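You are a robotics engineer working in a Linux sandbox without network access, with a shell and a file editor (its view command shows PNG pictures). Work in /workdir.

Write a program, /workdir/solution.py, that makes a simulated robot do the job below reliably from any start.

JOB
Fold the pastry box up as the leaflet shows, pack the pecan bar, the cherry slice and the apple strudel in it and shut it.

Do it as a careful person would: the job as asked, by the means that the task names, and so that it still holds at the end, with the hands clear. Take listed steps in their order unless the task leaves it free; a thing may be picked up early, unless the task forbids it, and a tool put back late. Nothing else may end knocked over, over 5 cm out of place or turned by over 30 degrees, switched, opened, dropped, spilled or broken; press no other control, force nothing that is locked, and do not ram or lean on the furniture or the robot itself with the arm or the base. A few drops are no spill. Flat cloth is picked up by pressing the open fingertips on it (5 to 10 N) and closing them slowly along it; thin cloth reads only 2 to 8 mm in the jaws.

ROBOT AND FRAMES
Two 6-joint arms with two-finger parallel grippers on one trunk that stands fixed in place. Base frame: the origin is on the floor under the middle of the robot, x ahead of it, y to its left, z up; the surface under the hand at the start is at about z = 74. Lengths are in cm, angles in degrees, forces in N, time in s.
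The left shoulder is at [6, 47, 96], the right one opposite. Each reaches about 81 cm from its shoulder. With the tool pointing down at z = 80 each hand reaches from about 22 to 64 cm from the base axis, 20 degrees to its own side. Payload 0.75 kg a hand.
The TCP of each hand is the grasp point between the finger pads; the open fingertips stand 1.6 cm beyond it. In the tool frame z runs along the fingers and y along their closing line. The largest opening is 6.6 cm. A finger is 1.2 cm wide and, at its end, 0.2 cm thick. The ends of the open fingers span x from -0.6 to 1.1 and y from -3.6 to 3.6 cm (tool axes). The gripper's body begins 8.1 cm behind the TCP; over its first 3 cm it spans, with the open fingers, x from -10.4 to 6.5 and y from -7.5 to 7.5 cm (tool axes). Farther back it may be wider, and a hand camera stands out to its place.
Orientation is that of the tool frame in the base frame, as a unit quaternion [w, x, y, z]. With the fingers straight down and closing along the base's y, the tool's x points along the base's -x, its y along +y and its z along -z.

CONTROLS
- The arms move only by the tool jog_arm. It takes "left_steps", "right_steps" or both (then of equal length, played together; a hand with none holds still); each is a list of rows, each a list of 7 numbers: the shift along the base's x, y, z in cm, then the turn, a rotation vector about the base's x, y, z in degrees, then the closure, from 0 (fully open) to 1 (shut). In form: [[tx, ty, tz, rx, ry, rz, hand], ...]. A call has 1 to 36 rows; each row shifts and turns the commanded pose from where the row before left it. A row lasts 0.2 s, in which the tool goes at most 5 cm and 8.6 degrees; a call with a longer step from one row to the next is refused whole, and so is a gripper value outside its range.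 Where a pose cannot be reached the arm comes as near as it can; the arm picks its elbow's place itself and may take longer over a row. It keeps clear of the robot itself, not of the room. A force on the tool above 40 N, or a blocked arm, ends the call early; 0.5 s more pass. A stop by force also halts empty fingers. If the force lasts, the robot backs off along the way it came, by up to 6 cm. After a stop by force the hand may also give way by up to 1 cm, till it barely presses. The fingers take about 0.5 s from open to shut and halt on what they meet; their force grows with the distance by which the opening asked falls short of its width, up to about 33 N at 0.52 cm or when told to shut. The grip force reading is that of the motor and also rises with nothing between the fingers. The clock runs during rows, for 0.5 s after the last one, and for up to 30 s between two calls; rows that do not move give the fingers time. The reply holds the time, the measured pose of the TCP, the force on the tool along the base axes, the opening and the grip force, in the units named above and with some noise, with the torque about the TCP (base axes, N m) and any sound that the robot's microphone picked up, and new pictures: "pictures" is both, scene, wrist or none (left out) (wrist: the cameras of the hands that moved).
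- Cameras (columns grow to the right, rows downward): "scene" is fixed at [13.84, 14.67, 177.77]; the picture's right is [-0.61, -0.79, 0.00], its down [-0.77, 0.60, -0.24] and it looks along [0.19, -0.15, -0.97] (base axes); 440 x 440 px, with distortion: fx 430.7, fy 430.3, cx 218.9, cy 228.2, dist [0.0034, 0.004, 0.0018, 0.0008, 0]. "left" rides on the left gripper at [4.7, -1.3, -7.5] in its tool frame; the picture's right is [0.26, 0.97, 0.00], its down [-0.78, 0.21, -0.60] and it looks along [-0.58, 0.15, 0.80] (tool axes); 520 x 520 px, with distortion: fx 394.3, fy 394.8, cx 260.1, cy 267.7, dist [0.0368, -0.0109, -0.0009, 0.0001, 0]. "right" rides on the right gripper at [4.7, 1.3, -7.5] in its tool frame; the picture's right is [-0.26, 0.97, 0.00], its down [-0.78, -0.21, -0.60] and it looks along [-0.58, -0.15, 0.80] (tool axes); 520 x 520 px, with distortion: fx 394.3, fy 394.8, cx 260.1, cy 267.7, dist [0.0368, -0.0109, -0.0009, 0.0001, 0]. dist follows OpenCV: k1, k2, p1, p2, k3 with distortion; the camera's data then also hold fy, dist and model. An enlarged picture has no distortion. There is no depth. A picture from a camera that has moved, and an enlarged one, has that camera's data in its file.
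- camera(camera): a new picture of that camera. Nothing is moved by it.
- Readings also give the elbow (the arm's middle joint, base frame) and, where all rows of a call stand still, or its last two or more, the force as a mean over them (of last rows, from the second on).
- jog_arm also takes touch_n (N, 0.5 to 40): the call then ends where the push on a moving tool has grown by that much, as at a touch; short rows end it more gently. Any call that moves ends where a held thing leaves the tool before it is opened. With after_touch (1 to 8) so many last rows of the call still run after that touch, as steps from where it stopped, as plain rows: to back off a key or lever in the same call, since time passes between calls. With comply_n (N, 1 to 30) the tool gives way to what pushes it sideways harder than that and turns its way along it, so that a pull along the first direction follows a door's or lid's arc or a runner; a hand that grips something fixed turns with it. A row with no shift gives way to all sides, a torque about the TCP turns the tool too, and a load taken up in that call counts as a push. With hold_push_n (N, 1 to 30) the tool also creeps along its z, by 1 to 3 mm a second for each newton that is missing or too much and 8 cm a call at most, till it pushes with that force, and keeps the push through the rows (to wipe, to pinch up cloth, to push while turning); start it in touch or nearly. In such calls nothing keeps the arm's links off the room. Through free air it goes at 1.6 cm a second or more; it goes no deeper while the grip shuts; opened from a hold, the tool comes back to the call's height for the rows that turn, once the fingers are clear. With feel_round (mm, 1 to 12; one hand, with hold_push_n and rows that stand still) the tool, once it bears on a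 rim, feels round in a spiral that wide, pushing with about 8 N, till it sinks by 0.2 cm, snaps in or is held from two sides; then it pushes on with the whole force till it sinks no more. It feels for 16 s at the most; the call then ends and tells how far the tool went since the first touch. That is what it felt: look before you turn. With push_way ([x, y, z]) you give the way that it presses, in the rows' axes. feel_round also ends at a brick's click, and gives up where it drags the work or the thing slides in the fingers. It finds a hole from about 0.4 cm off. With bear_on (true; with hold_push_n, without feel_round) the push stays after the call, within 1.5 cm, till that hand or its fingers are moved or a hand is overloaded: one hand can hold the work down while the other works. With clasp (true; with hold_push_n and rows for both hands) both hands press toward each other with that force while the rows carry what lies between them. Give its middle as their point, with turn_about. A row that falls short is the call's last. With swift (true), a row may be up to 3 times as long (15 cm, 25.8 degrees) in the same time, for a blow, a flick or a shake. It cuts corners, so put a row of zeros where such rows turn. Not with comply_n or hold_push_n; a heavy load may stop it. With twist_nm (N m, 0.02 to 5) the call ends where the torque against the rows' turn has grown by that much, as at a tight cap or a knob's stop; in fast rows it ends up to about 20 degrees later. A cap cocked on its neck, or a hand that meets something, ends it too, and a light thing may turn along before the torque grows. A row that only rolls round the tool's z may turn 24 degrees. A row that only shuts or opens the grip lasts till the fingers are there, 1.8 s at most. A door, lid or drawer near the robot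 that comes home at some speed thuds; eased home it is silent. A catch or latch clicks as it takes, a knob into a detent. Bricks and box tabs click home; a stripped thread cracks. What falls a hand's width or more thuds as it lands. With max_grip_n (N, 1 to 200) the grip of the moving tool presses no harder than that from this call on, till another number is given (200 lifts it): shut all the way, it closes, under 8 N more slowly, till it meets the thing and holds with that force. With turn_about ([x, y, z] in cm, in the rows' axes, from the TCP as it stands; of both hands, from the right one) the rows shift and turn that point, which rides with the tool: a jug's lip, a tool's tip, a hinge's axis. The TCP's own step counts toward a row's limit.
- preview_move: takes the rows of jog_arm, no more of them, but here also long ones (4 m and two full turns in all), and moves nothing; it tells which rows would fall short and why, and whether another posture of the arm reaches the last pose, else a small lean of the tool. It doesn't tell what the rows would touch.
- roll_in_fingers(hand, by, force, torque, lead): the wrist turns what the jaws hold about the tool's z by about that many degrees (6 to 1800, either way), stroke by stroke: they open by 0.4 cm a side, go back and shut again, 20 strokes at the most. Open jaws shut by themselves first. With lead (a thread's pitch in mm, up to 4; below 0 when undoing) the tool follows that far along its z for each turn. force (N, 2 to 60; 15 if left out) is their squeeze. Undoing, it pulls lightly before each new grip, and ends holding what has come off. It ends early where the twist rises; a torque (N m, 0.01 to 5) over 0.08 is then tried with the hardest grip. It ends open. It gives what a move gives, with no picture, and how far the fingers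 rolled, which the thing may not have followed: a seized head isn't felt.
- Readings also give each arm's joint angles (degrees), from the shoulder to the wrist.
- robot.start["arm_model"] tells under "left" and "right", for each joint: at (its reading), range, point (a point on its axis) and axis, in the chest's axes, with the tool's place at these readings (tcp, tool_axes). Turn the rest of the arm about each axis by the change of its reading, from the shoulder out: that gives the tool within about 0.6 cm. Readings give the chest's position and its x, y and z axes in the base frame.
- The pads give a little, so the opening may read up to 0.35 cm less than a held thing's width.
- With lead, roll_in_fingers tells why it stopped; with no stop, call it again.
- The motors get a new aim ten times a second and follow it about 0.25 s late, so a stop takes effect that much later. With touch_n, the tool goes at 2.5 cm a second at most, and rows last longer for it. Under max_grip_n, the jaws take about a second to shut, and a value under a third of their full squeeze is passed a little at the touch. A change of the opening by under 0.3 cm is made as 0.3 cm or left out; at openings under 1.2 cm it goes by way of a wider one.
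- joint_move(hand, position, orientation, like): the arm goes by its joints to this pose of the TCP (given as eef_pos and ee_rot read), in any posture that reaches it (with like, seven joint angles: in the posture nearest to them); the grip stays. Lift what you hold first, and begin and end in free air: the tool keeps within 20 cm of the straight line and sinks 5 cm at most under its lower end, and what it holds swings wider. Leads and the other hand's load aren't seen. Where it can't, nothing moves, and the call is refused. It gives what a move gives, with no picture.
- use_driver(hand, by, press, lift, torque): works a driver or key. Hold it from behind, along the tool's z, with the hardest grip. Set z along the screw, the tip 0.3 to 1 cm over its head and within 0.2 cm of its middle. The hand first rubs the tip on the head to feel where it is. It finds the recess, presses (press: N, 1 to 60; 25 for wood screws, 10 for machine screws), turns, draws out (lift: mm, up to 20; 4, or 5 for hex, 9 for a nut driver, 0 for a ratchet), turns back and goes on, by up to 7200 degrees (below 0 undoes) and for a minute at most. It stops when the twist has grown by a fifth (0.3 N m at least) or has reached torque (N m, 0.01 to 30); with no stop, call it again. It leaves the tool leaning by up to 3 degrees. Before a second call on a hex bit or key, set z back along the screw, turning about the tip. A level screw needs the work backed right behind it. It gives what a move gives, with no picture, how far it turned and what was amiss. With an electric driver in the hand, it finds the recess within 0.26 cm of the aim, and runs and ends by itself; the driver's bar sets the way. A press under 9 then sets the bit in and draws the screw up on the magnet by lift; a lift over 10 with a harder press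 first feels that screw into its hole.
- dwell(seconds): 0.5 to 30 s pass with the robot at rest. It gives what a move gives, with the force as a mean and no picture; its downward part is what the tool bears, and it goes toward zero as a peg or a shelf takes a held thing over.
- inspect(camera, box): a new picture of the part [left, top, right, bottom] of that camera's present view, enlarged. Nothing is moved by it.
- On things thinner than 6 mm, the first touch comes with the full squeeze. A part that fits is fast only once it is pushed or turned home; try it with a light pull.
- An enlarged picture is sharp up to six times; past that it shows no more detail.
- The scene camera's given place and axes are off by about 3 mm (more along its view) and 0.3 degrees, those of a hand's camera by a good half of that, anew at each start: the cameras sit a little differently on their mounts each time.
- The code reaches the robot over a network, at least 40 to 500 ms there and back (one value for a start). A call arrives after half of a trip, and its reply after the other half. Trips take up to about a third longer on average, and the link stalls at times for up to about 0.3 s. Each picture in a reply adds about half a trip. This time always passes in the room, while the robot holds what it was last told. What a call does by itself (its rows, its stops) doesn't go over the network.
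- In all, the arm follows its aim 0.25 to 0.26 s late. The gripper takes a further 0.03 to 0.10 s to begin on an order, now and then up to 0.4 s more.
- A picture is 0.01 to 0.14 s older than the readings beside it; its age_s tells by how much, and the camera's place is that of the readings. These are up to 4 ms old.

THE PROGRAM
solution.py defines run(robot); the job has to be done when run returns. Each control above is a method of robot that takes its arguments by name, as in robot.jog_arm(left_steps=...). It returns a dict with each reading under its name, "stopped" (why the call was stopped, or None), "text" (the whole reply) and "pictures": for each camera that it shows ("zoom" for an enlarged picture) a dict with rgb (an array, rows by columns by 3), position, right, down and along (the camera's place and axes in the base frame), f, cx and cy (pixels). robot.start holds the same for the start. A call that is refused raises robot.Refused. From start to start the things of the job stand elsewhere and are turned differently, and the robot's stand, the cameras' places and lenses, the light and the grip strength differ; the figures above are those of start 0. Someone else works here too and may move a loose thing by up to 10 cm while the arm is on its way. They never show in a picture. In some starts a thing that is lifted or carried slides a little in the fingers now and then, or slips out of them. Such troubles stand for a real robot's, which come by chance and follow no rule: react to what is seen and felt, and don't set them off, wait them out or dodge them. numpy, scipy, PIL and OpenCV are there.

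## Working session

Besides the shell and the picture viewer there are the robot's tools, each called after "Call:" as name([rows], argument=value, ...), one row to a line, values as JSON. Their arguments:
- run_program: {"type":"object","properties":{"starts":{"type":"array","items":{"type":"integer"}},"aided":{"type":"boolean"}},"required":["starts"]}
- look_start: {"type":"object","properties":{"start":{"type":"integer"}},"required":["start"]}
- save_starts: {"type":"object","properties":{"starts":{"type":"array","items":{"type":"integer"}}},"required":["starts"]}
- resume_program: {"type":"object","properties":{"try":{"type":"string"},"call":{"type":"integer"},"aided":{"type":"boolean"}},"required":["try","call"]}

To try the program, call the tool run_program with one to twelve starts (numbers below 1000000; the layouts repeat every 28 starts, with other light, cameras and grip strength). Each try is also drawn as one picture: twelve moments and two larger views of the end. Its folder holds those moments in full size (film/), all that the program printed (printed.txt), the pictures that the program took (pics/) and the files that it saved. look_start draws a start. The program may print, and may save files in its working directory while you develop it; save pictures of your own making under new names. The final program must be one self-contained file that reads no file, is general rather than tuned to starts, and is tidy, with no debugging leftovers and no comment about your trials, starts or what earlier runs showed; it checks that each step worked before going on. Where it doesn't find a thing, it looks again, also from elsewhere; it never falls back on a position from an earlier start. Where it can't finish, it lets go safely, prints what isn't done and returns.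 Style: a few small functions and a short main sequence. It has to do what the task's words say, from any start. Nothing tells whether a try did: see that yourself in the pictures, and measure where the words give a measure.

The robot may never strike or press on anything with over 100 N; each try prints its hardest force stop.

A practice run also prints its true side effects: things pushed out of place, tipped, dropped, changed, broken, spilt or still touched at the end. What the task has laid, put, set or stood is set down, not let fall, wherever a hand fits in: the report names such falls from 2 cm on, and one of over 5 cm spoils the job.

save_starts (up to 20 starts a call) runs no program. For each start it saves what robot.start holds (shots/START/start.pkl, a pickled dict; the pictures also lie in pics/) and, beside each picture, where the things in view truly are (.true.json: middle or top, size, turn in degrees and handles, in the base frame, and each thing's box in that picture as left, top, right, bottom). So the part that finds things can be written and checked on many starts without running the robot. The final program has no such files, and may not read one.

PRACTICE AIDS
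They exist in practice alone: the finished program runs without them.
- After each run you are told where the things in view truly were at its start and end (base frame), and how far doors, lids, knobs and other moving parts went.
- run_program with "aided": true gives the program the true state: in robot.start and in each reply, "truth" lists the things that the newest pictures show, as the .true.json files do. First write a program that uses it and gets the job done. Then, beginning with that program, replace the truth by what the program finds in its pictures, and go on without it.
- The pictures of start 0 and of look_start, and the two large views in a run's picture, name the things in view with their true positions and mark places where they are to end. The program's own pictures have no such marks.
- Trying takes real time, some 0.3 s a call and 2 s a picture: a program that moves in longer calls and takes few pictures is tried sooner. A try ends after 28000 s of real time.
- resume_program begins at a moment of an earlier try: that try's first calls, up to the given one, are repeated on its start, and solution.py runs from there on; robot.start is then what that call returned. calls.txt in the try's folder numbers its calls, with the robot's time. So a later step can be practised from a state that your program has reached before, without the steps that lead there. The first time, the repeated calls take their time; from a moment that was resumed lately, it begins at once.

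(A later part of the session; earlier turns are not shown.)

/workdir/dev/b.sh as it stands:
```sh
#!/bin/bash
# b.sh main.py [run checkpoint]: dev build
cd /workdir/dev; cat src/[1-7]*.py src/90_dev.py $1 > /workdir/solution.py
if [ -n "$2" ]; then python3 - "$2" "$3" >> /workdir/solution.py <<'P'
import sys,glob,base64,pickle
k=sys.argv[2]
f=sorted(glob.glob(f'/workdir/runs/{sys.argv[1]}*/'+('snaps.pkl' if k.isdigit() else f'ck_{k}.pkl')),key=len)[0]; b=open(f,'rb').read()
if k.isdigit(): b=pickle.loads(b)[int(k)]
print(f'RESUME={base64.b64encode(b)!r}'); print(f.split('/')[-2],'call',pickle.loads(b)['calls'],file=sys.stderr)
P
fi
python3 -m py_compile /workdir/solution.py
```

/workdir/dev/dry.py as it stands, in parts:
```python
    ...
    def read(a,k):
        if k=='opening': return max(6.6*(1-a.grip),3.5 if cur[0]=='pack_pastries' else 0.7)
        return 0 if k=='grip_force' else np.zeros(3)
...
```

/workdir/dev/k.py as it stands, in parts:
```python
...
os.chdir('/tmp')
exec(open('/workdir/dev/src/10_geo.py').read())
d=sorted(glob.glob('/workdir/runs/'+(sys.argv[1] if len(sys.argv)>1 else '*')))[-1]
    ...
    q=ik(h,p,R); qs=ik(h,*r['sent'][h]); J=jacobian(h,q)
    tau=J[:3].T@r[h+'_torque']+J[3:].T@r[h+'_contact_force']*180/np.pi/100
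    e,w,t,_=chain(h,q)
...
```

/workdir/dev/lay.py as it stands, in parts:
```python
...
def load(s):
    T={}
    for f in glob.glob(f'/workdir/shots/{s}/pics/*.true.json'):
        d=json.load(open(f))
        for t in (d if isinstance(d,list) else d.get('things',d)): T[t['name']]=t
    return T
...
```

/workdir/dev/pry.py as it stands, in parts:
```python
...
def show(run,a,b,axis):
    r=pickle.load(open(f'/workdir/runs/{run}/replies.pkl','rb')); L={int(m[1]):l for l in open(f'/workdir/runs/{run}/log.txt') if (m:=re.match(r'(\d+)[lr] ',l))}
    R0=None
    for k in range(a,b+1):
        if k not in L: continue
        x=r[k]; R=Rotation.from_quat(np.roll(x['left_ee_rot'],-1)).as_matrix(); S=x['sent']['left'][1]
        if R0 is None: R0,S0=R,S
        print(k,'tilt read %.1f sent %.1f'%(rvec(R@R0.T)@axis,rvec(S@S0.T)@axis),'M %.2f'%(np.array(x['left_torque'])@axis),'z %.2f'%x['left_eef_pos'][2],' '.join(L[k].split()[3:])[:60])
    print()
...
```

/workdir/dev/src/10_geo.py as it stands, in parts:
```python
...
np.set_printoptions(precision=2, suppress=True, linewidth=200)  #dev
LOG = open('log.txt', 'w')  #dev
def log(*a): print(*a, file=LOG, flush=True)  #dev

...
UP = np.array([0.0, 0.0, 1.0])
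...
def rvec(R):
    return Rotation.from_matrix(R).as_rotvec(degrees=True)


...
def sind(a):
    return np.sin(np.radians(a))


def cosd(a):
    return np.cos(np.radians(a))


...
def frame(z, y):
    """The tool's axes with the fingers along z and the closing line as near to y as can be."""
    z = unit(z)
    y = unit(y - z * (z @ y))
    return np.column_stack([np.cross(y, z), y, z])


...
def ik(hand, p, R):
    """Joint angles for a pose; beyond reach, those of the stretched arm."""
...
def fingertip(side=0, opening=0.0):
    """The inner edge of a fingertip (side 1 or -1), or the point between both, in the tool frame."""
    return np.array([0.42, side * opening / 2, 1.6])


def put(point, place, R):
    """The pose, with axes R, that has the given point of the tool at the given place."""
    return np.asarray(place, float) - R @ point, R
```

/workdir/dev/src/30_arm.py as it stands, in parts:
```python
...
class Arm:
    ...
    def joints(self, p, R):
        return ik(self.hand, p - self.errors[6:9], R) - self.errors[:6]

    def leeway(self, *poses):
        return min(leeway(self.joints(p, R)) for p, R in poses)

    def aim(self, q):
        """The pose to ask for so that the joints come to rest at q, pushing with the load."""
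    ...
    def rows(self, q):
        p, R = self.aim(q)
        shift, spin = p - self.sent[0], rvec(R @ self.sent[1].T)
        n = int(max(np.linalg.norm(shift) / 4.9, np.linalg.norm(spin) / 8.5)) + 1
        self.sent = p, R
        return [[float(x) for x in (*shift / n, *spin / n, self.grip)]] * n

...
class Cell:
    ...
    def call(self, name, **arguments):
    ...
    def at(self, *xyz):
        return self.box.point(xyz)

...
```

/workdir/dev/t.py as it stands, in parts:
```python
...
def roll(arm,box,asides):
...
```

```bash
cd /workdir/runs/081_start3; awk '/==== placed/,/==== clicked/' log.txt | cut -c1-170 | sed -n '1,200p' | grep -vE "stopped in row" | head -130
```

```text
==== placed call 340 t=624.8 front=40.5 inner=19.4 left=75.8 LFE=94.1 LBE=94.7 right=68.4 RFE=93.6 RBE=92.9 @38.7,10.1,1
341l -0.3,5.5,10.8 e-0.1,-0.4,1.3 F8,-4,-3 w6.60/0   
342l 0.1,5.9,9.6 e0.1,-0.1,0.1 F7,-5,-4 w6.60/0   
343l 0.0,5.9,8.4 e0.0,-0.1,0.1 F1,0,3 w6.60/0   
344l -0.2,6.1,8.1 e-0.2,0.1,-0.2 F-2,2,4 w0.20/0   
345l 0.0,5.8,1.1 e0.0,-0.2,-0.1 F-4,3,4 w0.20/0   
346l 0.1,5.7,0.5 e0.1,-0.3,0.2 F-6,5,10 w0.20/0   
347l 0.2,5.6,0.5 e0.2,-0.4,0.2 F-6,5,25 w0.16/0   
348r -3.9,-13.6,18.7 e-0.6,0.1,-0.3 F-10,-14,-3 w6.60/0   
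349   look26 q=0.51 229 [222, 227, 228, 229] step [ 0. -0. -0.  0. -0.  0.] err [-0.1 -0.2 -0.6] front=33±1(40) top=4±4(2) inner=34±4(19) right=66±1(68)
350r 2.9,-18.8,9.4 e-0.1,0.3,-0.2 F9,7,-4 w6.60/0   
351r 2.9,-18.8,8.2 e-0.1,0.3,0.1 F2,2,4 w6.60/0   
352r 3.0,-19.0,8.0 e-0.0,0.0,-0.2 F-4,-2,2 w5.00/0   
353r 3.0,-18.0,4.5 e-0.0,0.1,0.0 F-7,-5,4 w5.00/0   
354r 3.2,-8.1,6.3 e0.2,0.2,0.4 F-8,-9,5 w4.76/0  front=94.5 top=10.4 inner=34.9 LFE=107.9 RFE=102.9 
355r 3.1,-7.4,4.7 e0.1,0.6,0.3 F-4,-4,9 w4.88/3  front=95.7 top=14.8 inner=59.8 left=74.2 LFE=115.0 right=72.6 RFE=115.2 
356r 3.1,-7.3,4.5 e0.1,0.6,0.1 F3,3,13 w4.92/4  front=96.5 inner=62.1 left=73.7 LFE=117.7 right=73.9 RFE=117.3 
357r 3.1,-7.4,4.4 e0.1,0.6,0.0 F-3,-2,15 w4.96/6  front=96.0 inner=64.1 left=74.3 LFE=118.0 right=74.5 
358r 3.1,-7.4,4.3 e0.1,0.6,-0.1 F1,1,16 w4.98/6  inner=66.0 left=75.0 LFE=118.4 right=75.2 RFE=118.0 
359r 3.1,-7.4,4.2 e0.1,0.5,-0.1 F-2,-0,17 w4.96/6  inner=67.8 left=75.9 LFE=119.1 right=76.0 RFE=118.7 
360r 3.1,-7.5,4.1 e0.1,0.5,-0.2 F3,4,18 w5.00/6  front=95.3 inner=69.9 left=76.6 right=76.7 
361r 3.1,-7.5,4.0 e0.1,0.5,-0.3 F2,3,20 w5.00/7  inner=71.7 left=77.5 LFE=119.8 right=77.6 RFE=119.3 
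362r 3.1,-7.5,4.0 e0.1,0.5,-0.4 F1,2,22 w4.98/6  inner=73.5 left=78.4 LFE=120.1 right=78.4 RFE=119.6 
363r 3.1,-7.6,3.8 e0.1,0.4,-0.5 F-3,-2,22 w5.12/7  front=94.5 top=15.2 inner=75.0 left=79.4 right=79.4 
364r 3.1,-7.6,3.8 e0.1,0.4,-0.5 F-4,-2,22 w5.10/8  inner=76.0 left=79.9 right=79.9 
365r 3.1,-7.6,3.7 e0.1,0.4,-0.6 F-2,-1,21 w5.10/7  inner=76.8 left=80.4 right=80.4 
366r 3.1,-7.6,3.7 e0.1,0.3,-0.6 F-4,-2,23 w5.08/6  inner=77.7 left=80.8 right=80.8 
367r 3.1,-7.7,3.7 e0.1,0.3,-0.6 F-4,-3,22 w5.08/6  front=93.6 inner=78.8 left=81.5 right=81.5 
368r 3.1,-7.7,3.6 e0.1,0.3,-0.7 F-2,-3,22 w5.08/6  front=93.3 inner=79.8 left=82.1 right=82.1 
369r 3.1,-7.7,3.6 e0.1,0.2,-0.7 F-1,-3,23 w5.08/5  top=15.6 inner=80.5 left=82.7 right=82.7 
370r 3.1,-7.8,3.6 e0.1,0.2,-0.7 F-2,-2,22 w5.06/5  front=92.8 inner=81.3 left=83.3 right=83.3 
371r 3.1,-7.8,3.5 e0.1,0.2,-0.8 F-2,-2,24 w5.06/5  top=16.1 inner=82.0 left=83.9 right=83.9 
372r 3.1,-7.8,3.5 e0.1,0.2,-0.8 F-2,-3,22 w5.04/5  front=92.3 inner=82.7 left=84.4 right=84.4 
373r 3.1,-7.8,3.5 e0.1,0.2,-0.8 F-2,-3,23 w5.04/6  inner=83.5 left=85.0 LFE=119.3 right=85.0 
374r 3.1,-7.9,3.4 e0.1,0.1,-0.9 F-2,-3,23 w5.04/5  front=91.8 inner=84.3 left=85.5 LFE=118.9 right=85.5 RFE=118.9 
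375r 3.1,-7.9,3.4 e0.1,0.1,-0.9 F-1,-1,21 w5.04/6  inner=85.3 left=86.1 right=86.0 RFE=118.6 
376r 3.1,-13.7,6.5 e0.1,0.2,-0.4 F9,9,-5 w4.80/0  front=54.9 top=6.0 inner=51.7 left=75.8 LFE=85.2 right=70.6 RFE=84.6 
377r 3.2,-13.7,6.5 e0.2,0.2,-0.4 F9,8,-4 w4.80/0   
378r 3.1,-13.8,12.4 e0.1,0.1,-0.5 F1,1,-5 w4.80/0   
379l 0.3,5.5,0.5 e0.3,-0.5,0.2 F1,0,5 w0.20/0   
380l -0.1,5.8,9.4 e-0.0,-0.2,0.1 F1,-1,-5 w0.20/0   
381l -0.1,5.8,12.5 e-0.1,-0.2,0.0 F-0,-1,-6 w0.20/0   
382l -9.0,24.2,26.5 e-0.0,-0.1,0.1 F1,-0,-4 w0.20/0   
383r -1.1,-14.4,18.6 e-0.1,0.2,-0.4 F-11,-16,-4 w4.80/0   
384r -1.0,-14.5,18.6 e-0.0,0.2,-0.4 F-2,-3,0 w6.60/0   
385   look27 q=0.52 182 [138, 123, 132, 122] step [-0.1 -0.  -0.3 -0.1  0.1 -0. ] err [-0.1  0.   0.1] front=53±2(55) top=10±10(6) inner=46±9(52) left=77±2(76) LFE=95±0(8
386l -1.0,7.5,11.3 e-0.9,1.6,1.8 F-4,4,2 w0.20/0   
387l 0.0,5.9,9.6 e0.0,-0.1,0.1 F-5,3,3 w0.20/0   
388l 0.0,5.8,8.4 e0.0,-0.2,0.1 F1,0,2 w0.20/0   
389l -0.0,5.8,8.4 e-0.0,-0.2,0.1 F0,1,2 w0.20/0   
390l -0.2,5.8,1.3 e-0.2,-0.2,-0.0 F-4,3,4 w0.20/0   
391l -0.1,5.7,1.4 e-0.1,-0.3,0.1 F0,-1,3 w0.20/0   
392l 0.0,6.0,1.2 e0.0,-0.0,-0.1 F-1,0,2 w0.20/0   
393l 0.1,6.1,0.5 e0.1,0.1,0.2 F-5,4,9 w0.20/0   
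394l 0.2,6.0,0.5 e0.2,0.0,0.2 F-3,3,23 w0.16/0   
395r -3.4,-13.6,18.2 e-0.1,0.2,-0.8 F10,14,-0 w6.60/0   
396   look28 q=0.53 207 [206, 197, 198, 207] step [-0.1 -0.1 -0.1  0.1 -0.1 -0. ] err [-0.2 -0.   0.1] front=53±1(55) top=13±9(6) inner=45±8(52) LFE=95±0(85) right=68±1(7
397r 3.1,-15.0,11.0 e0.1,0.3,-0.4 F10,9,-3 w6.60/0   
398r 3.1,-15.0,11.0 e0.1,0.3,-0.4 F9,7,-3 w5.00/0   
399r 3.1,-14.3,6.8 e0.1,0.0,-0.2 F-5,-5,3 w5.00/0   
400r 3.1,-14.1,6.8 e0.1,0.2,-0.2 F9,7,-4 w5.00/0   
401r 2.9,-14.4,6.8 e-0.1,-0.0,-0.2 F10,8,-5 w5.00/0   
402r 2.9,-14.5,6.8 e-0.1,-0.1,-0.2 F2,3,-5 w5.00/0   
403r 3.2,-8.2,6.8 e0.2,0.2,0.9 F-8,-9,6 w4.68/0  front=60.2 top=10.6 inner=81.9 
404r 3.2,-6.9,6.9 e0.2,1.1,2.6 F-10,-9,26 w4.76/0  front=73.9 top=11.4 inner=84.5 LFE=90.1 right=71.8 RFE=102.7 
405r 3.3,-6.7,6.9 e0.2,1.3,2.6 F-4,-3,29 w4.68/0  front=76.8 top=11.7 left=76.2 LFE=94.1 right=72.9 RFE=107.1 
406r 3.3,-6.7,6.9 e0.3,1.2,2.5 F-4,-3,29 w4.68/0  front=76.0 top=12.5 inner=84.9 left=76.6 LFE=93.4 right=73.5 
407r 3.3,-6.7,6.8 e0.2,1.2,2.5 F-6,-6,34 w4.60/0  top=12.8 inner=85.3 left=77.0 right=74.2 RFE=107.4 
408r 3.3,-6.6,6.8 e0.2,1.3,2.4 F-3,-3,34 w4.62/0  front=77.1 inner=85.7 left=77.5 LFE=95.2 right=75.1 RFE=109.5 
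409r 3.3,-6.6,6.7 e0.2,1.3,2.4 F-3,-2,36 w4.56/0  top=13.3 inner=86.2 left=78.0 right=75.9 RFE=110.1 
410r 3.3,-6.7,6.7 e0.2,1.3,2.3 F-4,-2,38 w4.52/0  inner=87.1 left=78.4 right=76.6 RFE=110.4 
412l 0.2,6.1,0.5 e-0.0,-0.0,-0.0 F-2,-0,16 w0.12/0  front=79.2 top=12.0 inner=82.7 left=76.4 LFE=94.3 right=74.0 RFE=105.7 
414l 0.2,6.1,0.5 e-0.0,-0.0,-0.0 F2,-2,13 w0.08/0  front=80.0 top=11.1 inner=79.0 left=75.8 right=72.3 RFE=101.0 
416l 0.2,6.1,0.5 e-0.1,0.0,-0.0 F1,-2,13 w0.08/0  front=79.1 top=10.7 inner=77.4 right=71.8 RFE=97.0 
418l 0.2,6.1,0.5 e-0.0,0.0,-0.0 F-0,-2,14 w0.10/0  front=77.0 top=10.3 inner=76.0 right=70.6 RFE=93.2 
420l 0.2,6.1,0.5 e-0.0,-0.0,-0.0 F-0,0,18 w0.16/0  front=78.4 top=10.1 inner=74.5 right=70.6 RFE=93.8 
422l 0.2,6.0,0.5 e-0.0,-0.0,-0.0 F-0,-0,17 w0.14/0  front=77.4 top=10.1 inner=74.4 right=70.6 
424l 0.2,6.0,0.5 e-0.0,0.0,-0.0 F-2,-1,16 w0.12/0  front=79.3 top=10.3 inner=73.6 right=70.6 RFE=94.1 
426l 0.3,6.0,0.5 e-0.0,-0.0,-0.0 F1,-2,16 w0.14/0  front=78.1 inner=72.3 right=70.6 
428l 0.3,6.0,0.5 e-0.0,-0.0,-0.0 F1,-1,15 w0.12/0  front=75.3 inner=74.9 right=70.6 
430l 0.2,6.0,0.5 e-0.1,0.0,-0.0 F1,-1,14 w0.12/0  front=76.2 top=10.2 inner=73.5 right=70.6 
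432l 0.2,6.0,0.5 e-0.0,0.0,-0.0 F1,-2,16 w0.12/0  front=74.4 top=10.2 inner=74.8 right=70.6 
434l 0.3,6.0,0.5 e0.0,-0.0,-0.0 F1,-1,18 w0.14/0  front=75.4 inner=74.2 right=70.6 
436l 0.3,6.0,0.5 e-0.0,-0.0,-0.0 F-0,-1,17 w0.12/0  front=74.3 inner=76.6 right=70.6 
438l 0.4,5.9,0.5 e-0.0,-0.0,-0.0 F1,-2,12 w0.10/0  front=71.4 top=10.7 inner=78.4 right=70.6 
439r 2.9,-13.9,6.2 e-0.1,0.0,-0.7 F10,9,-4 w4.84/0  front=41.6 top=5.2 inner=48.4 RFE=74.1 
440r 2.9,-13.9,6.2 e-0.1,0.0,-0.7 F10,8,-5 w4.84/1   
441r 2.8,-14.1,12.1 e-0.2,-0.2,-0.8 F-0,0,-6 w4.84/0  front=43.1 
442l 0.4,5.9,0.5 e0.0,-0.0,0.0 F0,1,1 w0.20/0   
443l 0.2,6.1,9.3 e-0.2,0.1,-0.2 F-0,-1,-5 w0.20/0   
444l 0.3,6.0,12.3 e-0.1,-0.0,-0.2 F-0,-1,-6 w0.20/0   
446l -8.5,22.9,25.5 e0.6,-1.2,-0.9 F1,0,-5 w0.20/0   
447l -9.2,24.4,26.5 e-0.1,0.1,0.1 F1,1,-5 w0.20/0   
449r -1.1,-14.8,19.1 e-0.2,-0.1,0.1 F-11,-14,-4 w4.84/0   
450r -1.1,-14.8,19.1 e-0.1,-0.1,0.1 F-1,-2,1 w6.60/0   
451   look29 q=0.58 259 [130, 117, 145, 116] step [ 0.1 -0.   0.6  0.3 -0.2 -0. ] err [-0.1 -0.2 -0.2] front=43±2(43) top=8±11(5) inner=45±10(48) left=75±2(76) right=69±1
452l -0.9,7.7,11.4 e-0.7,1.8,1.9 F-6,3,1 w0.20/0   
453l 0.0,5.9,9.7 e0.0,-0.1,0.2 F-5,4,3 w0.20/0   
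454l 0.1,6.0,8.5 e0.1,-0.0,0.2 F1,-0,2 w0.20/0   
455l 0.1,6.0,8.4 e0.1,0.0,0.1 F1,-0,2 w0.20/0   
456l -0.2,6.1,1.4 e-0.2,0.1,0.1 F-4,3,4 w0.20/0   
457l 0.1,5.8,1.4 e0.1,-0.2,0.1 F-5,3,3 w0.20/0   
458l 0.3,5.7,0.5 e0.3,-0.3,0.2 F-6,5,7 w0.20/1   @39.2,9.7,1 
459l 0.4,5.6,0.5 e0.3,-0.3,0.2 F-2,2,20 w0.12/0   
460r -3.5,-13.9,18.7 e-0.1,-0.2,-0.3 F7,9,-1 w6.60/0   
461   look30 q=0.56 253 [251, 253, 252, 253] step [ 0.  -0.1  0.   0.2 -0.1 -0. ] err [-0.2 -0.1 -0.2] top=10±9(5) inner=44±8(48) right=68±1(71) RFE=94±0(74)
462r 3.0,-17.0,10.2 e0.0,-0.0,-0.1 F10,8,-4 w6.60/0   
463r 3.0,-17.0,10.2 e-0.1,-0.0,-0.2 F7,4,-4 w5.00/0   
464r 3.0,-16.1,6.4 e0.0,-0.1,0.2 F-8,-6,4 w5.00/0   
465r 3.0,-16.0,6.1 e0.0,0.0,-0.1 F-8,-6,2 w5.00/0   
466r 3.2,-8.4,6.1 e0.2,0.0,0.2 F-8,-8,4 w4.68/0  front=78.7 top=8.2 inner=66.5 right=69.7 RFE=86.8 
467r 3.2,-7.1,5.1 e0.1,0.9,0.8 F-2,-1,13 w4.88/5  front=89.4 inner=69.8 LFE=94.3 right=71.8 RFE=103.6 
468r 3.2,-7.1,4.8 e0.1,0.8,0.5 F1,3,14 w4.92/6  front=88.6 inner=75.0 left=76.3 LFE=93.3 right=73.3 RFE=104.0 
469r 3.2,-7.2,4.5 e0.2,0.8,0.2 F2,4,15 w4.92/6  front=87.6 inner=79.6 left=76.9 LFE=92.1 right=74.9 
470r 3.1,-7.5,3.9 e0.1,0.5,-0.4 F10,12,12 w4.92/6  front=84.4 top=10.3 inner=89.6 left=79.0 LFE=88.2 right=79.9 RFE=101.8 
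471r 3.1,-7.5,3.7 e0.1,0.4,-0.6 F4,7,13 w4.96/7  inner=92.1 left=79.7 right=81.3 
472r 3.1,-7.6,3.4 e0.1,0.4,-0.9 F4,6,13 w4.98/7  inner=96.6 left=80.8 right=83.9 
473r 2.5,-8.7,1.3 e-0.5,-0.6,-3.0 F4,6,4 w4.76/2  front=90.1 top=14.6 inner=128.8 left=86.5 LFE=89.6 right=86.5 RFE=89.6 
474r 2.5,-8.0,1.5 e-0.4,-0.1,-1.0 F-9,-9,4 w3.54/1  top=14.1 
475r 2.6,-8.4,1.0 e-0.3,0.1,-0.5 F2,3,10 w1.52/5  front=90.5 top=47.2 inner=122.5 left=87.5 right=87.4 
476r 2.7,-8.7,0.8 e-0.3,-0.2,-0.7 F4,7,11 w0.84/24  top=58.1 inner=121.2 
477l 0.2,5.6,0.5 e0.4,-0.5,0.2 F-4,4,8 w0.20/0  top=58.8 inner=120.5 
478l -0.0,5.9,7.2 e0.1,-0.2,-0.1 F1,-1,-5 w0.20/0  top=60.0 inner=119.4 z74.3 tilt1 
479l -8.9,-2.3,11.8 e3.2,2.7,-1.5 F5,-8,-3 w0.20/0  top=60.6 inner=118.9 z74.4 tilt1 
480l -11.5,-5.7,13.7 e0.2,-0.4,0.1 F1,-8,-3 w0.20/0   z74.4 tilt1 
481r 2.8,-8.6,0.8 e-0.2,-0.1,-0.7 F-10,-11,6 w0.88/8   z74.3 tilt1 
482l -6.2,-8.9,6.4 e-0.0,-0.4,0.1 F-2,6,3 w0.20/0   z74.3 tilt1 
483l -6.0,-8.5,6.1 e0.2,-0.1,-0.2 F4,-10,-5 w0.20/0   z74.3 tilt1 
484l -6.0,-8.4,6.5 e0.2,0.0,0.2 F3,-7,-7 w0.20/0   z74.3 tilt1 
485l -6.3,-8.6,6.4 e-0.1,-0.1,0.1 F-2,6,2 w0.20/0   z74.3 tilt1 
```

```bash
cd /workdir/runs/081_start2; awk '/==== placed/,/==== clicked/' log.txt | cut -c1-190 | head -75 | tail -62
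```

```text
342r 2.9,-19.3,7.6 e-0.1,-0.0,-0.2 F-3,-1,3 w5.01/0   
343r 3.0,-18.5,4.1 e0.0,-0.2,-0.1 F-6,-6,4 w5.01/0   
344r 3.1,-18.3,4.0 e0.1,0.0,-0.2 F7,7,-5 w5.01/0   
345r 3.0,-18.3,4.1 e0.0,0.0,-0.1 F8,6,-5 w5.01/0   
346r 3.4,-8.2,6.4 e0.4,0.2,0.5 F-7,-9,6 w4.97/0  front=91.7 top=10.4 inner=38.6 LFE=96.4 RFE=95.5 
347r 3.3,-7.9,4.2 e0.2,0.1,-0.1 F-4,-4,7 w5.02/2  front=89.2 top=11.5 inner=78.3 LFE=93.5 right=77.6 RFE=92.6 
348r 3.3,-7.9,3.9 e0.2,0.1,-0.4 F0,-1,9 w4.84/3  front=87.8 top=10.9 inner=86.7 left=78.8 LFE=91.2 right=78.8 RFE=90.3 
349r 3.2,-8.1,3.4 e0.2,-0.1,-0.9 F-3,-1,8 w4.85/4  front=87.5 inner=96.1 left=80.6 LFE=89.7 right=80.3 RFE=89.0 
350r 3.2,-8.1,3.1 e0.2,-0.1,-1.2 F5,5,6 w4.82/2  front=88.0 inner=101.0 left=81.3 LFE=89.3 right=81.1 @38.6,9.4,0 
351r 3.1,-7.7,2.8 e0.1,0.2,0.2 F-7,-8,9 w3.58/2  front=90.6 top=11.7 inner=112.1 left=82.8 LFE=90.8 right=82.7 RFE=90.8 
352r 3.1,-8.1,2.2 e0.1,0.4,0.7 F-9,-12,14 w2.00/24  front=89.4 top=37.3 inner=116.5 left=85.8 LFE=89.5 right=85.8 RFE=89.5 
353r 3.1,-8.6,1.9 e0.2,-0.1,0.4 F-3,-5,14 w0.88/25  front=90.6 top=54.9 inner=122.5 left=87.4 LFE=90.0 right=87.4 RFE=90.0 
354l 0.3,5.9,0.6 e0.5,-0.3,0.3 F-4,5,13 w0.34/1  top=58.6 inner=120.7 left=87.7 right=87.7 
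355l -0.1,6.2,7.0 e0.1,0.0,-0.2 F1,0,-5 w0.29/0  top=59.7 inner=119.7 z74.3 tilt1 
356l -9.4,-2.2,11.7 e2.6,2.7,-1.6 F4,-9,-3 w0.29/0  top=60.3 inner=119.2 z74.3 tilt1 
357l -11.6,-5.0,13.3 e0.1,0.1,-0.2 F0,-8,-3 w0.29/0   z74.4 tilt1 
358r 3.2,-8.5,1.9 e0.2,0.0,0.4 F-1,-3,13 w0.85/24   z74.4 tilt1 
359r 3.2,-8.4,1.9 e0.2,0.0,0.4 F-1,-3,12 w0.85/24   z74.4 tilt1 
360l -6.1,-8.2,6.1 e0.1,0.1,-0.2 F-3,6,3 w0.29/0   z74.4 tilt2 
361l -6.0,-8.3,6.2 e0.2,-0.0,-0.1 F3,-9,-5 w0.29/0   z74.4 tilt2 
362l -6.2,-8.4,6.2 e0.0,-0.0,-0.1 F2,-9,-4 w0.29/0   z74.4 tilt2 
363l -6.1,-8.2,5.3 e0.1,0.1,0.2 F0,1,5 w0.29/0   z74.4 tilt2 
364l -6.0,-8.2,5.3 e0.2,0.1,0.2 F-1,4,8 w0.23/0  top=60.9 inner=118.6 z74.5 tilt2 
365l -6.0,-8.2,5.2 e0.2,0.1,0.1 F-1,2,11 w0.16/0  top=61.5 inner=118.0 z74.5 tilt2 
366l -6.0,-8.2,5.2 e0.2,0.1,0.1 F1,1,20 w0.07/0  top=62.1 inner=117.5 z74.5 tilt2 
367l -6.0,-8.2,5.2 e0.2,0.1,0.1 F1,-1,20 w0.09/0  top=62.6 inner=117.0 z74.5 tilt3 
368l -6.0,-8.2,5.2 e0.2,0.1,0.1 F0,-1,19 w0.07/0  top=63.0 inner=116.6 z74.5 tilt2 
369l -6.0,-8.2,5.2 e0.2,0.1,0.1 F2,-1,21 w0.07/0  top=63.5 inner=116.2 z74.5 tilt2 
370l -6.0,-8.2,5.1 e0.2,0.1,0.1 F2,-1,20 w0.07/0  top=63.9 inner=115.8 z74.5 tilt2 
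371l -6.0,-8.2,5.1 e0.2,0.1,0.1 F2,-0,21 w0.07/0  top=64.4 inner=115.4 z74.5 tilt2 
372l -6.2,-7.7,4.3 e-0.0,0.6,-0.8 F-0,1,17 w0.13/0  left=88.5 z74.5 tilt2 
373l -5.6,-9.5,6.3 e0.6,-1.1,1.1 F0,-1,-5 w0.29/0  top=63.9 inner=115.8 @38.6,9.7,2 z74.6 tilt3 
374l -5.5,-9.8,10.0 e0.7,-1.4,2.3 F1,-1,-5 w0.29/0  top=63.6 inner=116.1 z74.6 tilt3 
375l -5.3,-10.4,9.2 e0.9,-1.7,2.8 F-2,6,4 w0.29/0   z74.6 tilt3 
376l -5.8,-9.4,7.3 e0.4,-0.8,1.0 F1,-1,3 w0.29/0   z74.6 tilt3 
377l -5.9,-9.2,7.1 e0.3,-0.6,0.8 F0,-1,2 w0.29/0   z74.6 tilt3 
378l -6.0,-9.1,7.0 e0.1,-0.5,0.7 F1,3,2 w0.29/0   z74.5 tilt3 
379l -6.1,-9.2,5.9 e0.1,-0.5,0.8 F-1,0,3 w0.29/0   z74.5 tilt3 
380l -6.3,-9.0,5.5 e-0.1,-0.3,0.4 F-0,1,2 w0.29/0   z74.5 tilt3 
381l -6.3,-9.0,5.4 e-0.1,-0.3,0.3 F2,-3,10 w0.16/0   z74.5 tilt2 
382l -6.4,-8.8,5.3 e-0.2,-0.2,0.2 F2,-4,17 w0.09/0   z74.4 tilt2 
383l -6.4,-8.8,5.3 e-0.2,-0.2,0.2 F1,-1,18 w0.05/0   z74.4 tilt1 
384l -6.4,-8.8,5.3 e-0.2,-0.2,0.2 F1,-1,18 w0.07/0   z74.4 tilt1 
385l -6.4,-8.8,5.3 e-0.2,-0.2,0.2 F0,-1,18 w0.07/0  top=63.8 inner=115.9 z74.4 tilt2 
386l -6.4,-8.8,5.3 e-0.2,-0.1,0.2 F1,-0,18 w0.07/0   z74.4 tilt2 
387l -6.4,-8.8,5.3 e-0.2,-0.1,0.2 F1,-1,17 w0.07/0  top=64.3 z74.4 tilt2 
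388l -6.4,-8.7,5.3 e-0.2,-0.1,0.2 F1,-1,17 w0.07/0  inner=115.2 z74.4 tilt2 
389l -5.9,-10.3,6.5 e0.3,-1.6,1.4 F-1,1,-4 w0.29/0  top=65.4 inner=114.4 z74.5 tilt2 
390l -5.6,-10.6,9.9 e0.6,-2.0,2.2 F0,-2,-5 w0.29/0   z74.5 tilt2 
391l -5.5,-10.4,9.2 e0.6,-2.3,2.9 F-0,-2,3 w0.29/0   z74.5 tilt2 
392l -5.6,-10.3,8.9 e0.5,-2.1,2.6 F-0,-1,3 w0.29/0   z74.5 tilt2 
393l -5.6,-10.1,8.8 e0.6,-2.0,2.5 F-0,-1,1 w0.29/0   z74.5 tilt2 
394l -5.4,-9.9,8.8 e0.7,-1.8,2.5 F0,2,1 w0.29/0   z74.5 tilt2 
395l -5.4,-9.9,8.0 e0.8,-1.8,2.8 F-0,-1,3 w0.29/0   z74.5 tilt2 
396l -5.4,-9.6,7.4 e0.7,-1.5,2.2 F0,-1,3 w0.29/0   z74.5 tilt2 
397l -5.8,-8.9,6.1 e0.4,-0.9,1.0 F-1,-1,1 w0.29/0   z74.5 tilt2 
398l -6.0,-8.1,5.2 e0.2,-0.1,0.1 F2,1,8 w0.17/0   z74.5 tilt2 
399l -6.1,-8.1,5.2 e0.1,-0.1,0.1 F4,-5,12 w0.10/0   z74.4 tilt2 
400l -6.1,-8.0,5.1 e0.1,0.0,0.0 F3,-8,13 w0.09/0   z74.4 tilt1 
401l -6.2,-8.0,5.1 e0.1,0.1,0.0 F3,-6,16 w0.04/0   z74.3 tilt1 
402l -6.2,-7.9,5.1 e0.0,0.1,0.0 F3,-3,16 w0.05/0   z74.3 tilt1 
403l -6.2,-7.9,5.1 e0.0,0.1,0.0 F3,-4,16 w0.07/0  top=65.8 z74.3 tilt1 
```

```bash
cd /workdir/dev; cat > lead.py <<'E'
import sys,pickle,numpy as np
exec(open('src/10_geo.py').read().replace("open('log.txt', 'w')","open('/dev/null','w')"))
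R=pickle.load(open(f'/workdir/runs/{sys.argv[1]}/replies.pkl','rb')); h=sys.argv[4]
for c in range(int(sys.argv[2]),int(sys.argv[3])+1):
    r=R[c]; p=np.array(r[h+'_eef_pos']); Q=Rotation.from_quat(np.roll(r[h+'_ee_rot'],-1)).as_matrix(); s=r['sent'][h]
    print(c,(s[0]-p).round(1),round(np.linalg.norm(s[0]-p),2),'rot',round(np.linalg.norm(rvec(s[1]@Q.T)),1),'dq',(ik(h,*s)-ik(h,p,Q)).round(1),'F',r[h+'_contact_force'], 'q',ik(h,*s).round(0) if len(sys.argv)>5 else '')
E
python3 lead.py 081_start2 362 378 left q;  python3 lead.py 081_start2 412 426 left; python3 lead.py 081_start7 450 468 left
```

```text
362 [ 0.3 -0.2  1.7] 1.74 rot 2.2 dq [-0.4 -2.2  0.4 -0.4 -0.7  0.6] F [1.6, -8.7, -4.4] q [ 72.  30. 106. -82.  28.  17.]
363 [ 0.1 -0.1  0.2] 0.24 rot 0.8 dq [-0.3 -0.2  0.1 -1.2 -0.7  1. ] F [0.0, 1.3, 5.1] q [ 72.  33. 106. -85.  27.  20.]
364 [-0.   0.  -0.2] 0.18 rot 0.5 dq [-0.2  0.   0.2 -0.5 -0.6  0.5] F [-1.2, 4.2, 8.1] q [ 72.  34. 106. -85.  27.  20.]
365 [-0.2  0.5 -0.9] 1.07 rot 1.2 dq [-0.2  0.6  0.7 -0.3 -0.7  0.6] F [-0.6, 1.9, 10.7] q [ 72.  34. 107. -85.  27.  20.]
366 [-0.4  1.  -1.9] 2.24 rot 2.4 dq [-0.1  1.4  1.2  0.1 -0.6  0.6] F [1.4, 0.9, 19.6] q [ 72.  35. 107. -84.  27.  20.]
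367 [-0.6  1.4 -2.5] 2.95 rot 3.3 dq [-0.1  1.9  1.5  0.4 -0.7  0.1] F [0.6, -0.6, 20.2] q [ 72.  36. 108. -84.  27.  20.]
368 [-0.7  1.8 -3.2] 3.73 rot 4.3 dq [-0.1  2.4  1.8  0.8 -0.8  0. ] F [0.2, -1.2, 18.7] q [ 72.  36. 108. -84.  27.  20.]
369 [-1.   2.4 -4.1] 4.86 rot 5.6 dq [-0.1  3.2  2.2  1.4 -0.8 -0. ] F [1.8, -0.5, 21.3] q [ 72.  37. 108. -83.  27.  20.]
370 [-1.1  2.8 -4.8] 5.72 rot 6.6 dq [-0.1  3.8  2.5  1.8 -0.8 -0.1] F [2.4, -0.7, 20.4] q [ 72.  38. 109. -83.  27.  20.]
371 [-1.1  2.8 -4.8] 5.72 rot 6.6 dq [-0.1  3.8  2.5  1.8 -0.8 -0.1] F [1.7, -0.3, 20.8] q [ 72.  38. 109. -83.  27.  20.]
372 [-0.9  2.4 -4. ] 4.77 rot 5.5 dq [-0.2  3.2  2.1  1.6 -0.9 -0.1] F [-0.2, 0.5, 16.6] q [ 72.  38. 109. -83.  27.  20.]
373 [-0.3  1.  -0.7] 1.31 rot 1.7 dq [-0.2 -0.3  1.8  0.1 -0.4  1.3] F [0.5, -1.3, -5.0] q [ 72.  33. 106. -85.  27.  20.]
374 [-0.3  1.2 -0.7] 1.4 rot 1.5 dq [-0.2 -0.7  2.4 -0.4 -0.4  1.7] F [0.6, -0.5, -5.2] q [ 72.  28. 106. -79.  28.  13.]
375 [-0.5  1.3 -2. ] 2.44 rot 2.5 dq [-0.1  0.9  2.  -0.2 -0.6  1.6] F [-1.8, 6.3, 3.8] q [ 72.  32. 105. -81.  28.  16.]
376 [-0.6  1.8 -2.6] 3.19 rot 3.3 dq [-0.   1.4  2.5 -0.2 -0.3  1.8] F [1.3, -1.2, 2.8] q [ 72.  33. 107. -81.  28.  17.]
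377 [-0.6  1.7 -2.4] 3.01 rot 3.3 dq [ 0.   1.3  2.3  0.3 -0.2  0.9] F [0.5, -0.9, 1.7] q [ 72.  33. 107. -81.  28.  17.]
378 [-0.6  1.6 -2.4] 2.95 rot 3.1 dq [-0.1  1.3  2.3  0.1 -0.5  1.2] F [0.9, 2.9, 2.4] q [ 72.  33. 107. -80.  28.  16.]
412 [-1.2  3.1 -4.5] 5.62 rot 6.4 dq [ 0.   2.4  4.   1.7 -0.5  1.1] F [1.3, -0.8, 3.4] q 
413 [-1.2  3.1 -4.5] 5.63 rot 6.4 dq [-0.   2.8  3.6  1.7 -0.5  0.8] F [-0.2, 0.6, 2.6] q 
414 [-1.3  3.5 -5.2] 6.38 rot 7.3 dq [ 0.   3.6  3.5  2.2 -0.5  1.1] F [2.1, -2.2, 7.3] q 
415 [-1.6  4.2 -6.3] 7.76 rot 9.0 dq [-0.1  4.7  3.9  2.8 -0.9  0.6] F [4.2, -8.0, 12.7] q 
416 [-1.6  4.3 -6.5] 7.98 rot 9.0 dq [-0.1  5.   4.   2.3 -0.9  1.7] F [2.6, -3.1, 14.4] q 
417 [-1.6  4.3 -6.5] 7.97 rot 9.1 dq [-0.1  5.   4.   2.5 -0.8  1.3] F [2.9, -2.6, 13.9] q 
418 [-1.6  4.3 -6.5] 7.97 rot 9.1 dq [-0.1  5.   4.   2.6 -0.9  1.3] F [2.9, -5.0, 15.6] q 
419 [-1.5  4.1 -6.3] 7.71 rot 8.9 dq [-0.2  4.8  3.8  2.7 -1.   0.9] F [1.5, -2.7, 13.6] q 
420 [-1.6  4.4 -6.6] 8.13 rot 9.5 dq [-0.1  5.1  3.9  3.3 -0.9  0.4] F [1.8, -3.3, 17.6] q 
421 [-1.6  4.4 -6.7] 8.22 rot 9.5 dq [-0.2  5.2  4.   2.9 -1.   1.1] F [2.0, -3.8, 16.8] q 
422 [-1.6  4.4 -6.7] 8.23 rot 9.5 dq [-0.2  5.2  4.   2.9 -1.   1.2] F [2.0, -3.3, 17.8] q 
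423 [-1.6  4.4 -6.7] 8.23 rot 9.5 dq [-0.2  5.2  4.   2.9 -1.   1.2] F [1.5, -2.1, 17.7] q 
424 [-1.6  4.4 -6.7] 8.23 rot 9.5 dq [-0.2  5.2  4.   2.9 -1.   1.2] F [1.1, -2.1, 18.4] q 
425 [-0.9  2.4 -2.8] 3.84 rot 4.3 dq [ 0.   1.   3.5  0.9 -0.4  1.3] F [0.7, 0.5, -6.1] q 
426 [-0.9  2.6 -2.7] 3.88 rot 4.4 dq [-0.   0.2  4.3  1.  -0.1  1.7] F [0.5, -0.9, -5.1] q 
450 [ 0.3 -0.2  1.5] 1.5 rot 1.7 dq [-0.3 -1.8  0.2  0.1 -0.2  0.1] F [2.3, -5.9, -5.4] q 
451 [ 0.3 -0.1  1.5] 1.52 rot 1.9 dq [-0.3 -1.9  0.4 -0.5 -0.1  0.8] F [2.5, -6.9, -5.8] q 
452 [0.1 0.  0.3] 0.31 rot 0.7 dq [-0.1 -0.4  0.3 -1.  -0.1  1.2] F [-0.7, -0.1, 2.2] q 
453 [ 0.   0.3 -0.1] 0.28 rot 0.6 dq [-0.1 -0.1  0.5 -0.6 -0.   1.2] F [-1.3, 1.1, 6.0] q 
454 [-0.2  0.7 -0.9] 1.2 rot 1.4 dq [-0.2  0.6  0.8  0.1 -0.2  0.8] F [-1.1, 3.1, 13.2] q 
455 [-0.4  1.1 -1.7] 2.07 rot 2.3 dq [-0.2  1.2  1.2  0.1 -0.3  1.4] F [0.2, 1.1, 16.5] q 
456 [-0.6  1.6 -2.4] 2.9 rot 3.4 dq [-0.2  1.7  1.5  1.  -0.4  0.6] F [0.8, -1.7, 22.3] q 
457 [-0.7  1.7 -2.7] 3.31 rot 3.8 dq [-0.1  2.1  1.7  0.9 -0.4  1.7] F [0.9, -1.5, 23.1] q 
458 [-0.8  1.6 -2.7] 3.23 rot 3.7 dq [ 0.1  2.2  1.5  1.2 -0.3  0.1] F [1.0, -0.2, 25.7] q 
459 [-0.8  1.6 -2.7] 3.21 rot 3.7 dq [ 0.   2.1  1.5  1.2 -0.5 -0.1] F [1.6, -0.8, 26.3] q 
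460 [-0.9  1.6 -2.7] 3.26 rot 3.6 dq [ 0.   2.1  1.6  0.8 -0.6  0.7] F [-0.6, 3.4, 26.6] q 
461 [-0.9  1.7 -3. ] 3.57 rot 4.2 dq [ 0.   2.4  1.6  1.4 -0.5 -0.2] F [-0.4, -1.1, 26.7] q 
462 [-1.   1.9 -3.3] 3.93 rot 4.4 dq [ 0.1  2.6  1.9  1.1 -0.6  0.6] F [0.2, -2.3, 29.3] q 
463 [-1.1  2.  -3.4] 4.07 rot 4.8 dq [ 0.1  2.7  1.9  1.6 -0.6 -0.3] F [1.1, -3.7, 30.7] q 
464 [-1.1  2.  -3.4] 4.09 rot 4.8 dq [ 0.1  2.7  1.8  1.7 -0.6 -0.3] F [1.4, -2.6, 30.6] q 
465 [-1.1  2.  -3.4] 4.11 rot 4.5 dq [ 0.1  2.8  2.   1.  -0.5  1. ] F [0.5, 1.4, 29.4] q 
466 [ 0.  -0.2  0.7] 0.76 rot 1.1 dq [ 0.1 -0.8  0.1 -0.4  0.1  0.7] F [0.0, -0.9, 1.5] q 
467 [ 0.2 -0.4  1.8] 1.85 rot 2.5 dq [ 0.1 -1.9  0.1 -1.   0.2  1.4] F [1.3, -1.9, -4.9] q 
468 [-0.1  0.1  1.1] 1.12 rot 1.1 dq [ 0.2 -1.7  0.3  0.4  0.5 -0.2] F [3.2, -7.1, -3.6] q 
```

```bash
cd /workdir/runs; grep -hE "short|reach|itself|clear" */log.txt | sed -E 's/^.*w[0-9.]+\/[0-9]+//' | sed -E 's/[0-9]+(\.[0-9]+)?/N/g' | cut -c1-260 | sort | uniq -c | sort -rn | head -20; cat 081_start2/printed.txt | head; ls 081_start2
```

```text
    132    zN tiltN  left hand out of reach, approached as far as the arm can: row N (row N: the arm would meet the robot's body; short by N cm and N degrees)
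      8     raise Trouble(f'the {self.hand} hand cannot reach')
      5 <run_path>.Trouble: the right hand cannot reach
      4 <run_path>.Trouble: the left hand cannot reach
      3      > left hand out of reach, approached as far as the arm can: row N (row N: the arm is stretched; short by N cm and N degrees)
      2 N right hand would fall short: row N, N, N, N, N, N, N, N, N (row N: the arm would meet the robot's body; short by N cm and N degrees; no clear posture reaches the last pose from here)
      2    zN tiltN  left hand out of reach, approached as far as the arm can: row N (row N: the arm would meet the other arm; short by N cm and N degrees)
      1 left hand would fall short: row N, N (row N: joint N at its end (N is at the shoulder); short by N cm and N degrees; no clear posture reaches the last pose from here; it does with the tool turned by [-N, -N, -N] degrees about the base axes)
      1 left hand would fall short: row N, N (row N: joint N at its end (N is at the shoulder); short by N cm and N degrees; another posture of the arm reaches the last pose)
      1 N right hand would fall short: row N (row N: the arm would meet the robot's body; short by N cm and N degrees; no clear posture reaches the last pose from here; it does with the tool turned by [N, N, N] degrees about the base axes)
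      1  N l tip [-N  -N.    N] e [ N -N  N ] [-N -N.  -N] F [ N.  N. N.] M [ N  N -N. ] op N/N  @N,N,N  left hand out of reach, approached as far as the arm can: row N (row N: the arm would meet the robot's body; short by N cm and N degrees)
      1  N l tip [-N   N   N. ] e [-N  N -N] [-N.   N.  -N] F [ N. -N.  N.] M [N N N] op N/N  @N,N,N  left hand out of reach, approached as far as the arm can: row N (row N: the arm would meet the robot's body; short by N cm and N degrees)
      1  N l tip [-N   N   N. ] e [-N  N  N] [-N.   N.  -N] F [ N. -N.  N.] M [-N.   N  N] op N/N  @N,N,N  left hand out of reach, approached as far as the arm can: row N (row N: the arm would meet the robot's body; short by N cm and N degrees)
      1   inner=N  left hand out of reach, approached as far as the arm can: row N (row N: the arm would meet the other arm; short by N cm and N degrees)
      1     raise Trouble(f'the {arm.hand} hand cannot reach')
      1     place_box(cell, clear_of_tray(cell, N, [(N, y, N - N * y) for y in np.arange(N, N, N)]), N)
      1     place_box(cell, clear_of_tray(cell, N, [(N, y, -N) for y in np.arange(N, N, N)]))
      1      > left hand out of reach, approached as far as the arm can: row N (row N: joint N at its end (N is at the shoulder); short by N cm and N degrees)
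calls.txt
ck_clicked.pkl
ck_fold_all_ears.pkl
ck_fold_front.pkl
ck_fold_sides.pkl
ck_get_bearings.pkl
ck_lifted.pkl
ck_placed.pkl
film
film.png
fit_0003.jpg
fit_0005.jpg
fit_0009.jpg
fit_0011.jpg
fit_0013.jpg
fit_0015.jpg
fit_0019.jpg
fit_0041.jpg
fit_0066.jpg
fit_0090.jpg
fit_0102.jpg
fit_0105.jpg
fit_0126.jpg
fit_0148.jpg
fit_0172.jpg
fit_0175.jpg
fit_0200.jpg
fit_0212.jpg
fit_0214.jpg
fit_0222.jpg
fit_0239.jpg
fit_0256.jpg
fit_0270.jpg
fit_0285.jpg
fit_0301.jpg
fit_0313.jpg
fit_0329.jpg
fit_0339.jpg
fit_0434.jpg
fit_0446.jpg
fit_0458.jpg
fit_0470.jpg
fit_0482.jpg
log.txt
pics
printed.txt
replies.pkl
snaps.pkl
solution.py
```

```bash
cd /workdir/dev; cat > m1.py <<'E'
def main(cell):
    arm, holder, (X, Y, _) = cell.left, cell.right, cell.box.R.T
    ridge = cell.at(-6.2, -8.3, 5.1)
    p, R = holder.sent
    cell.call('joint_move', hand='right', position=(p+4*UP).tolist(), orientation=np.roll(Rotation.from_matrix(R).as_quat(), 1).tolist())
    cell.call('jog_arm', right_steps=[[0,0,-1,0,0,0,0.9]]*4, left_steps=[[0,0,0,0,0,0,0.97]]*4, pictures='none')
    for ang in (75, 60, 50, 40):
      for tilt in (44, 38, 32):
        toward = cosd(ang) * Y - sind(ang) * X
        R = frame(-UP * cosd(tilt) - toward * sind(tilt), -toward)
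        arm.load=np.zeros(3)
        q0=arm.joints(*put(fingertip(), ridge + 5*UP-8*R[:,2], R))
        p0,R0=arm.aim(q0)
        try: cell.call('joint_move', hand='left', position=p0.tolist(), orientation=np.roll(Rotation.from_matrix(R0).as_quat(), 1).tolist())
        except Trouble as e: log(ang,tilt,e); continue
        arm.sent=p0,R0
        q=arm.joints(*put(fingertip(), ridge, R)); rows=[]
        for f in range(0,90,5):
            arm.load=-f*UP
            p,S=arm.aim(q); rows.append([float(x) for x in (*(p-arm.sent[0]),*rvec(S@arm.sent[1].T),0.97)]); arm.sent=p,S
        log(ang,tilt,round(leeway(q)),cell.robot.preview_move(left_steps=rows)['text'][:330].replace('\n',' | '))
E
./b.sh m1.py 081_start2 363
```

```text
081_start2 call 363
```

Call:
run_program(starts=[2], aided=true)

```text
start 2: the program ran to its end; ended at 24 s after 26 calls; force stops 0; side effects: none; picture: runs/082_start2/film.png
truly, at the start (base frame, cm): pastry box middle [39.3, 11.8, 74.1], turned -11.0 degrees; pecan bar middle [43.8, -25.0, 75.6], turned 165.0 degrees; pastry box inside top [39.3, 11.9, 74.3], turned -11.0 degrees; cherry slice middle [36.6, -23.2, 75.5], turned 165.0 degrees; apple strudel middle [29.5, -21.4, 75.8], turned 163.0 degrees; baking tray middle [36.6, -23.2, 74.5], turned 166.0 degrees; pastry box left front ear middle [26.7, 2.6, 74.1], turned to -0.0 degrees (shut 90.0, open 0.0); pastry box left side middle [28.8, 13.8, 74.1], turned to 0.0 degrees (shut 90.0, open 0.0); pastry box front wall middle [37.2, 0.8, 74.1], turned to -0.0 degrees (shut 90.0, open 0.0); pastry box wall top middle [36.7, -1.7, 74.1], turned to -0.0 degrees (shut 90.0, open 0.0); pastry box inner wall middle [36.2, -4.2, 74.1], turned to -0.0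 degrees (shut 90.0, open 0.0); pastry box left back ear middle [31.0, 24.7, 74.1], turned to 0.0 degrees (shut 90.0, open 0.0); pastry box right front ear middle [47.6, -1.5, 74.1], turned to -0.0 degrees (shut 90.0, open 0.0); pastry box back wall middle [41.4, 22.7, 74.1], turned to -0.0 degrees (shut 90.0, open 0.0); pastry box right side middle [49.8, 9.7, 74.1], turned to 0.0 degrees (shut 90.0, open 0.0); pastry box right back ear middle [51.9, 20.7, 74.1], turned to 0.0 degrees (shut 90.0, open 0.0)
truly, at the end (base frame, cm): pastry box middle [39.3, 11.8, 74.1], turned -11.0 degrees; pecan bar middle [43.8, -25.0, 75.6], turned 165.0 degrees; pastry box inside top [39.3, 11.9, 74.3], turned -11.0 degrees; cherry slice middle [36.6, -23.2, 75.5], turned 165.0 degrees; pastry box front wall middle [37.2, 0.8, 74.1], turned to -0.0 degrees (shut 90.0, open 0.0); pastry box wall top middle [36.7, -1.7, 74.1], turned to -0.0 degrees (shut 90.0, open 0.0); pastry box right front ear middle [47.6, -1.5, 74.1], turned to -0.0 degrees (shut 90.0, open 0.0); pastry box inner wall middle [36.2, -4.2, 74.1], turned to -0.0 degrees (shut 90.0, open 0.0); pastry box right side middle [49.8, 9.7, 74.1], turned to 0.0 degrees (shut 90.0, open 0.0); pastry box left front ear middle [26.7, 2.6, 74.1], turned to -0.0 degrees (shut 90.0, open 0.0); pastry box left side middle [28.8, 13.8, 74.1], turned to 0.0 degrees (shut 90.0, open 0.0); pastry box back wall middle [41.4, 22.7, 74.1], turned to -0.0 degrees (shut 90.0, open 0.0); pastry box right back ear middle [51.9, 20.7, 74.1], turned to 0.0 degrees (shut 90.0, open 0.0); baking tray middle [36.6, -23.2, 74.5], turned 166.0 degrees; pastry box left back ear middle [31.0, 24.7, 74.1], turned to 0.0 degrees (shut 90.0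, open 0.0); pastry box lid middle [43.5, 33.2, 74.1], turned to 0.0 degrees (shut 90.0, open 0.0)
truly, parts that move: pastry box left front ear turns from 90 (shut) to 0 (open) degrees: -0 at the start, -0 to -0 on the way, -0 at the end; pastry box left side turns from 90 (shut) to 0 (open) degrees: 0 at the start, 0 to 0 on the way, 0 at the end; pastry box front wall turns from 90 (shut) to 0 (open) degrees: -0 at the start, -0 to -0 on the way, -0 at the end; pastry box wall top turns from 90 (shut) to 0 (open) degrees: -0 at the start, -0 to -0 on the way, -0 at the end; pastry box inner wall turns from 90 (shut) to 0 (open) degrees: -0 at the start, -0 to -0 on the way, -0 at the end; pastry box left back ear turns from 90 (shut) to 0 (open) degrees: 0 at the start, 0 to 0 on the way, 0 at the end; pastry box right front ear turns from 90 (shut) to 0 (open) degrees: -0 at the start, -0 to -0 on the way, -0 at the end; pastry box back wall turns from 90 (shut) to 0 (open) degrees: -0 at the start, -0 to -0 on the way, -0 at the end
```

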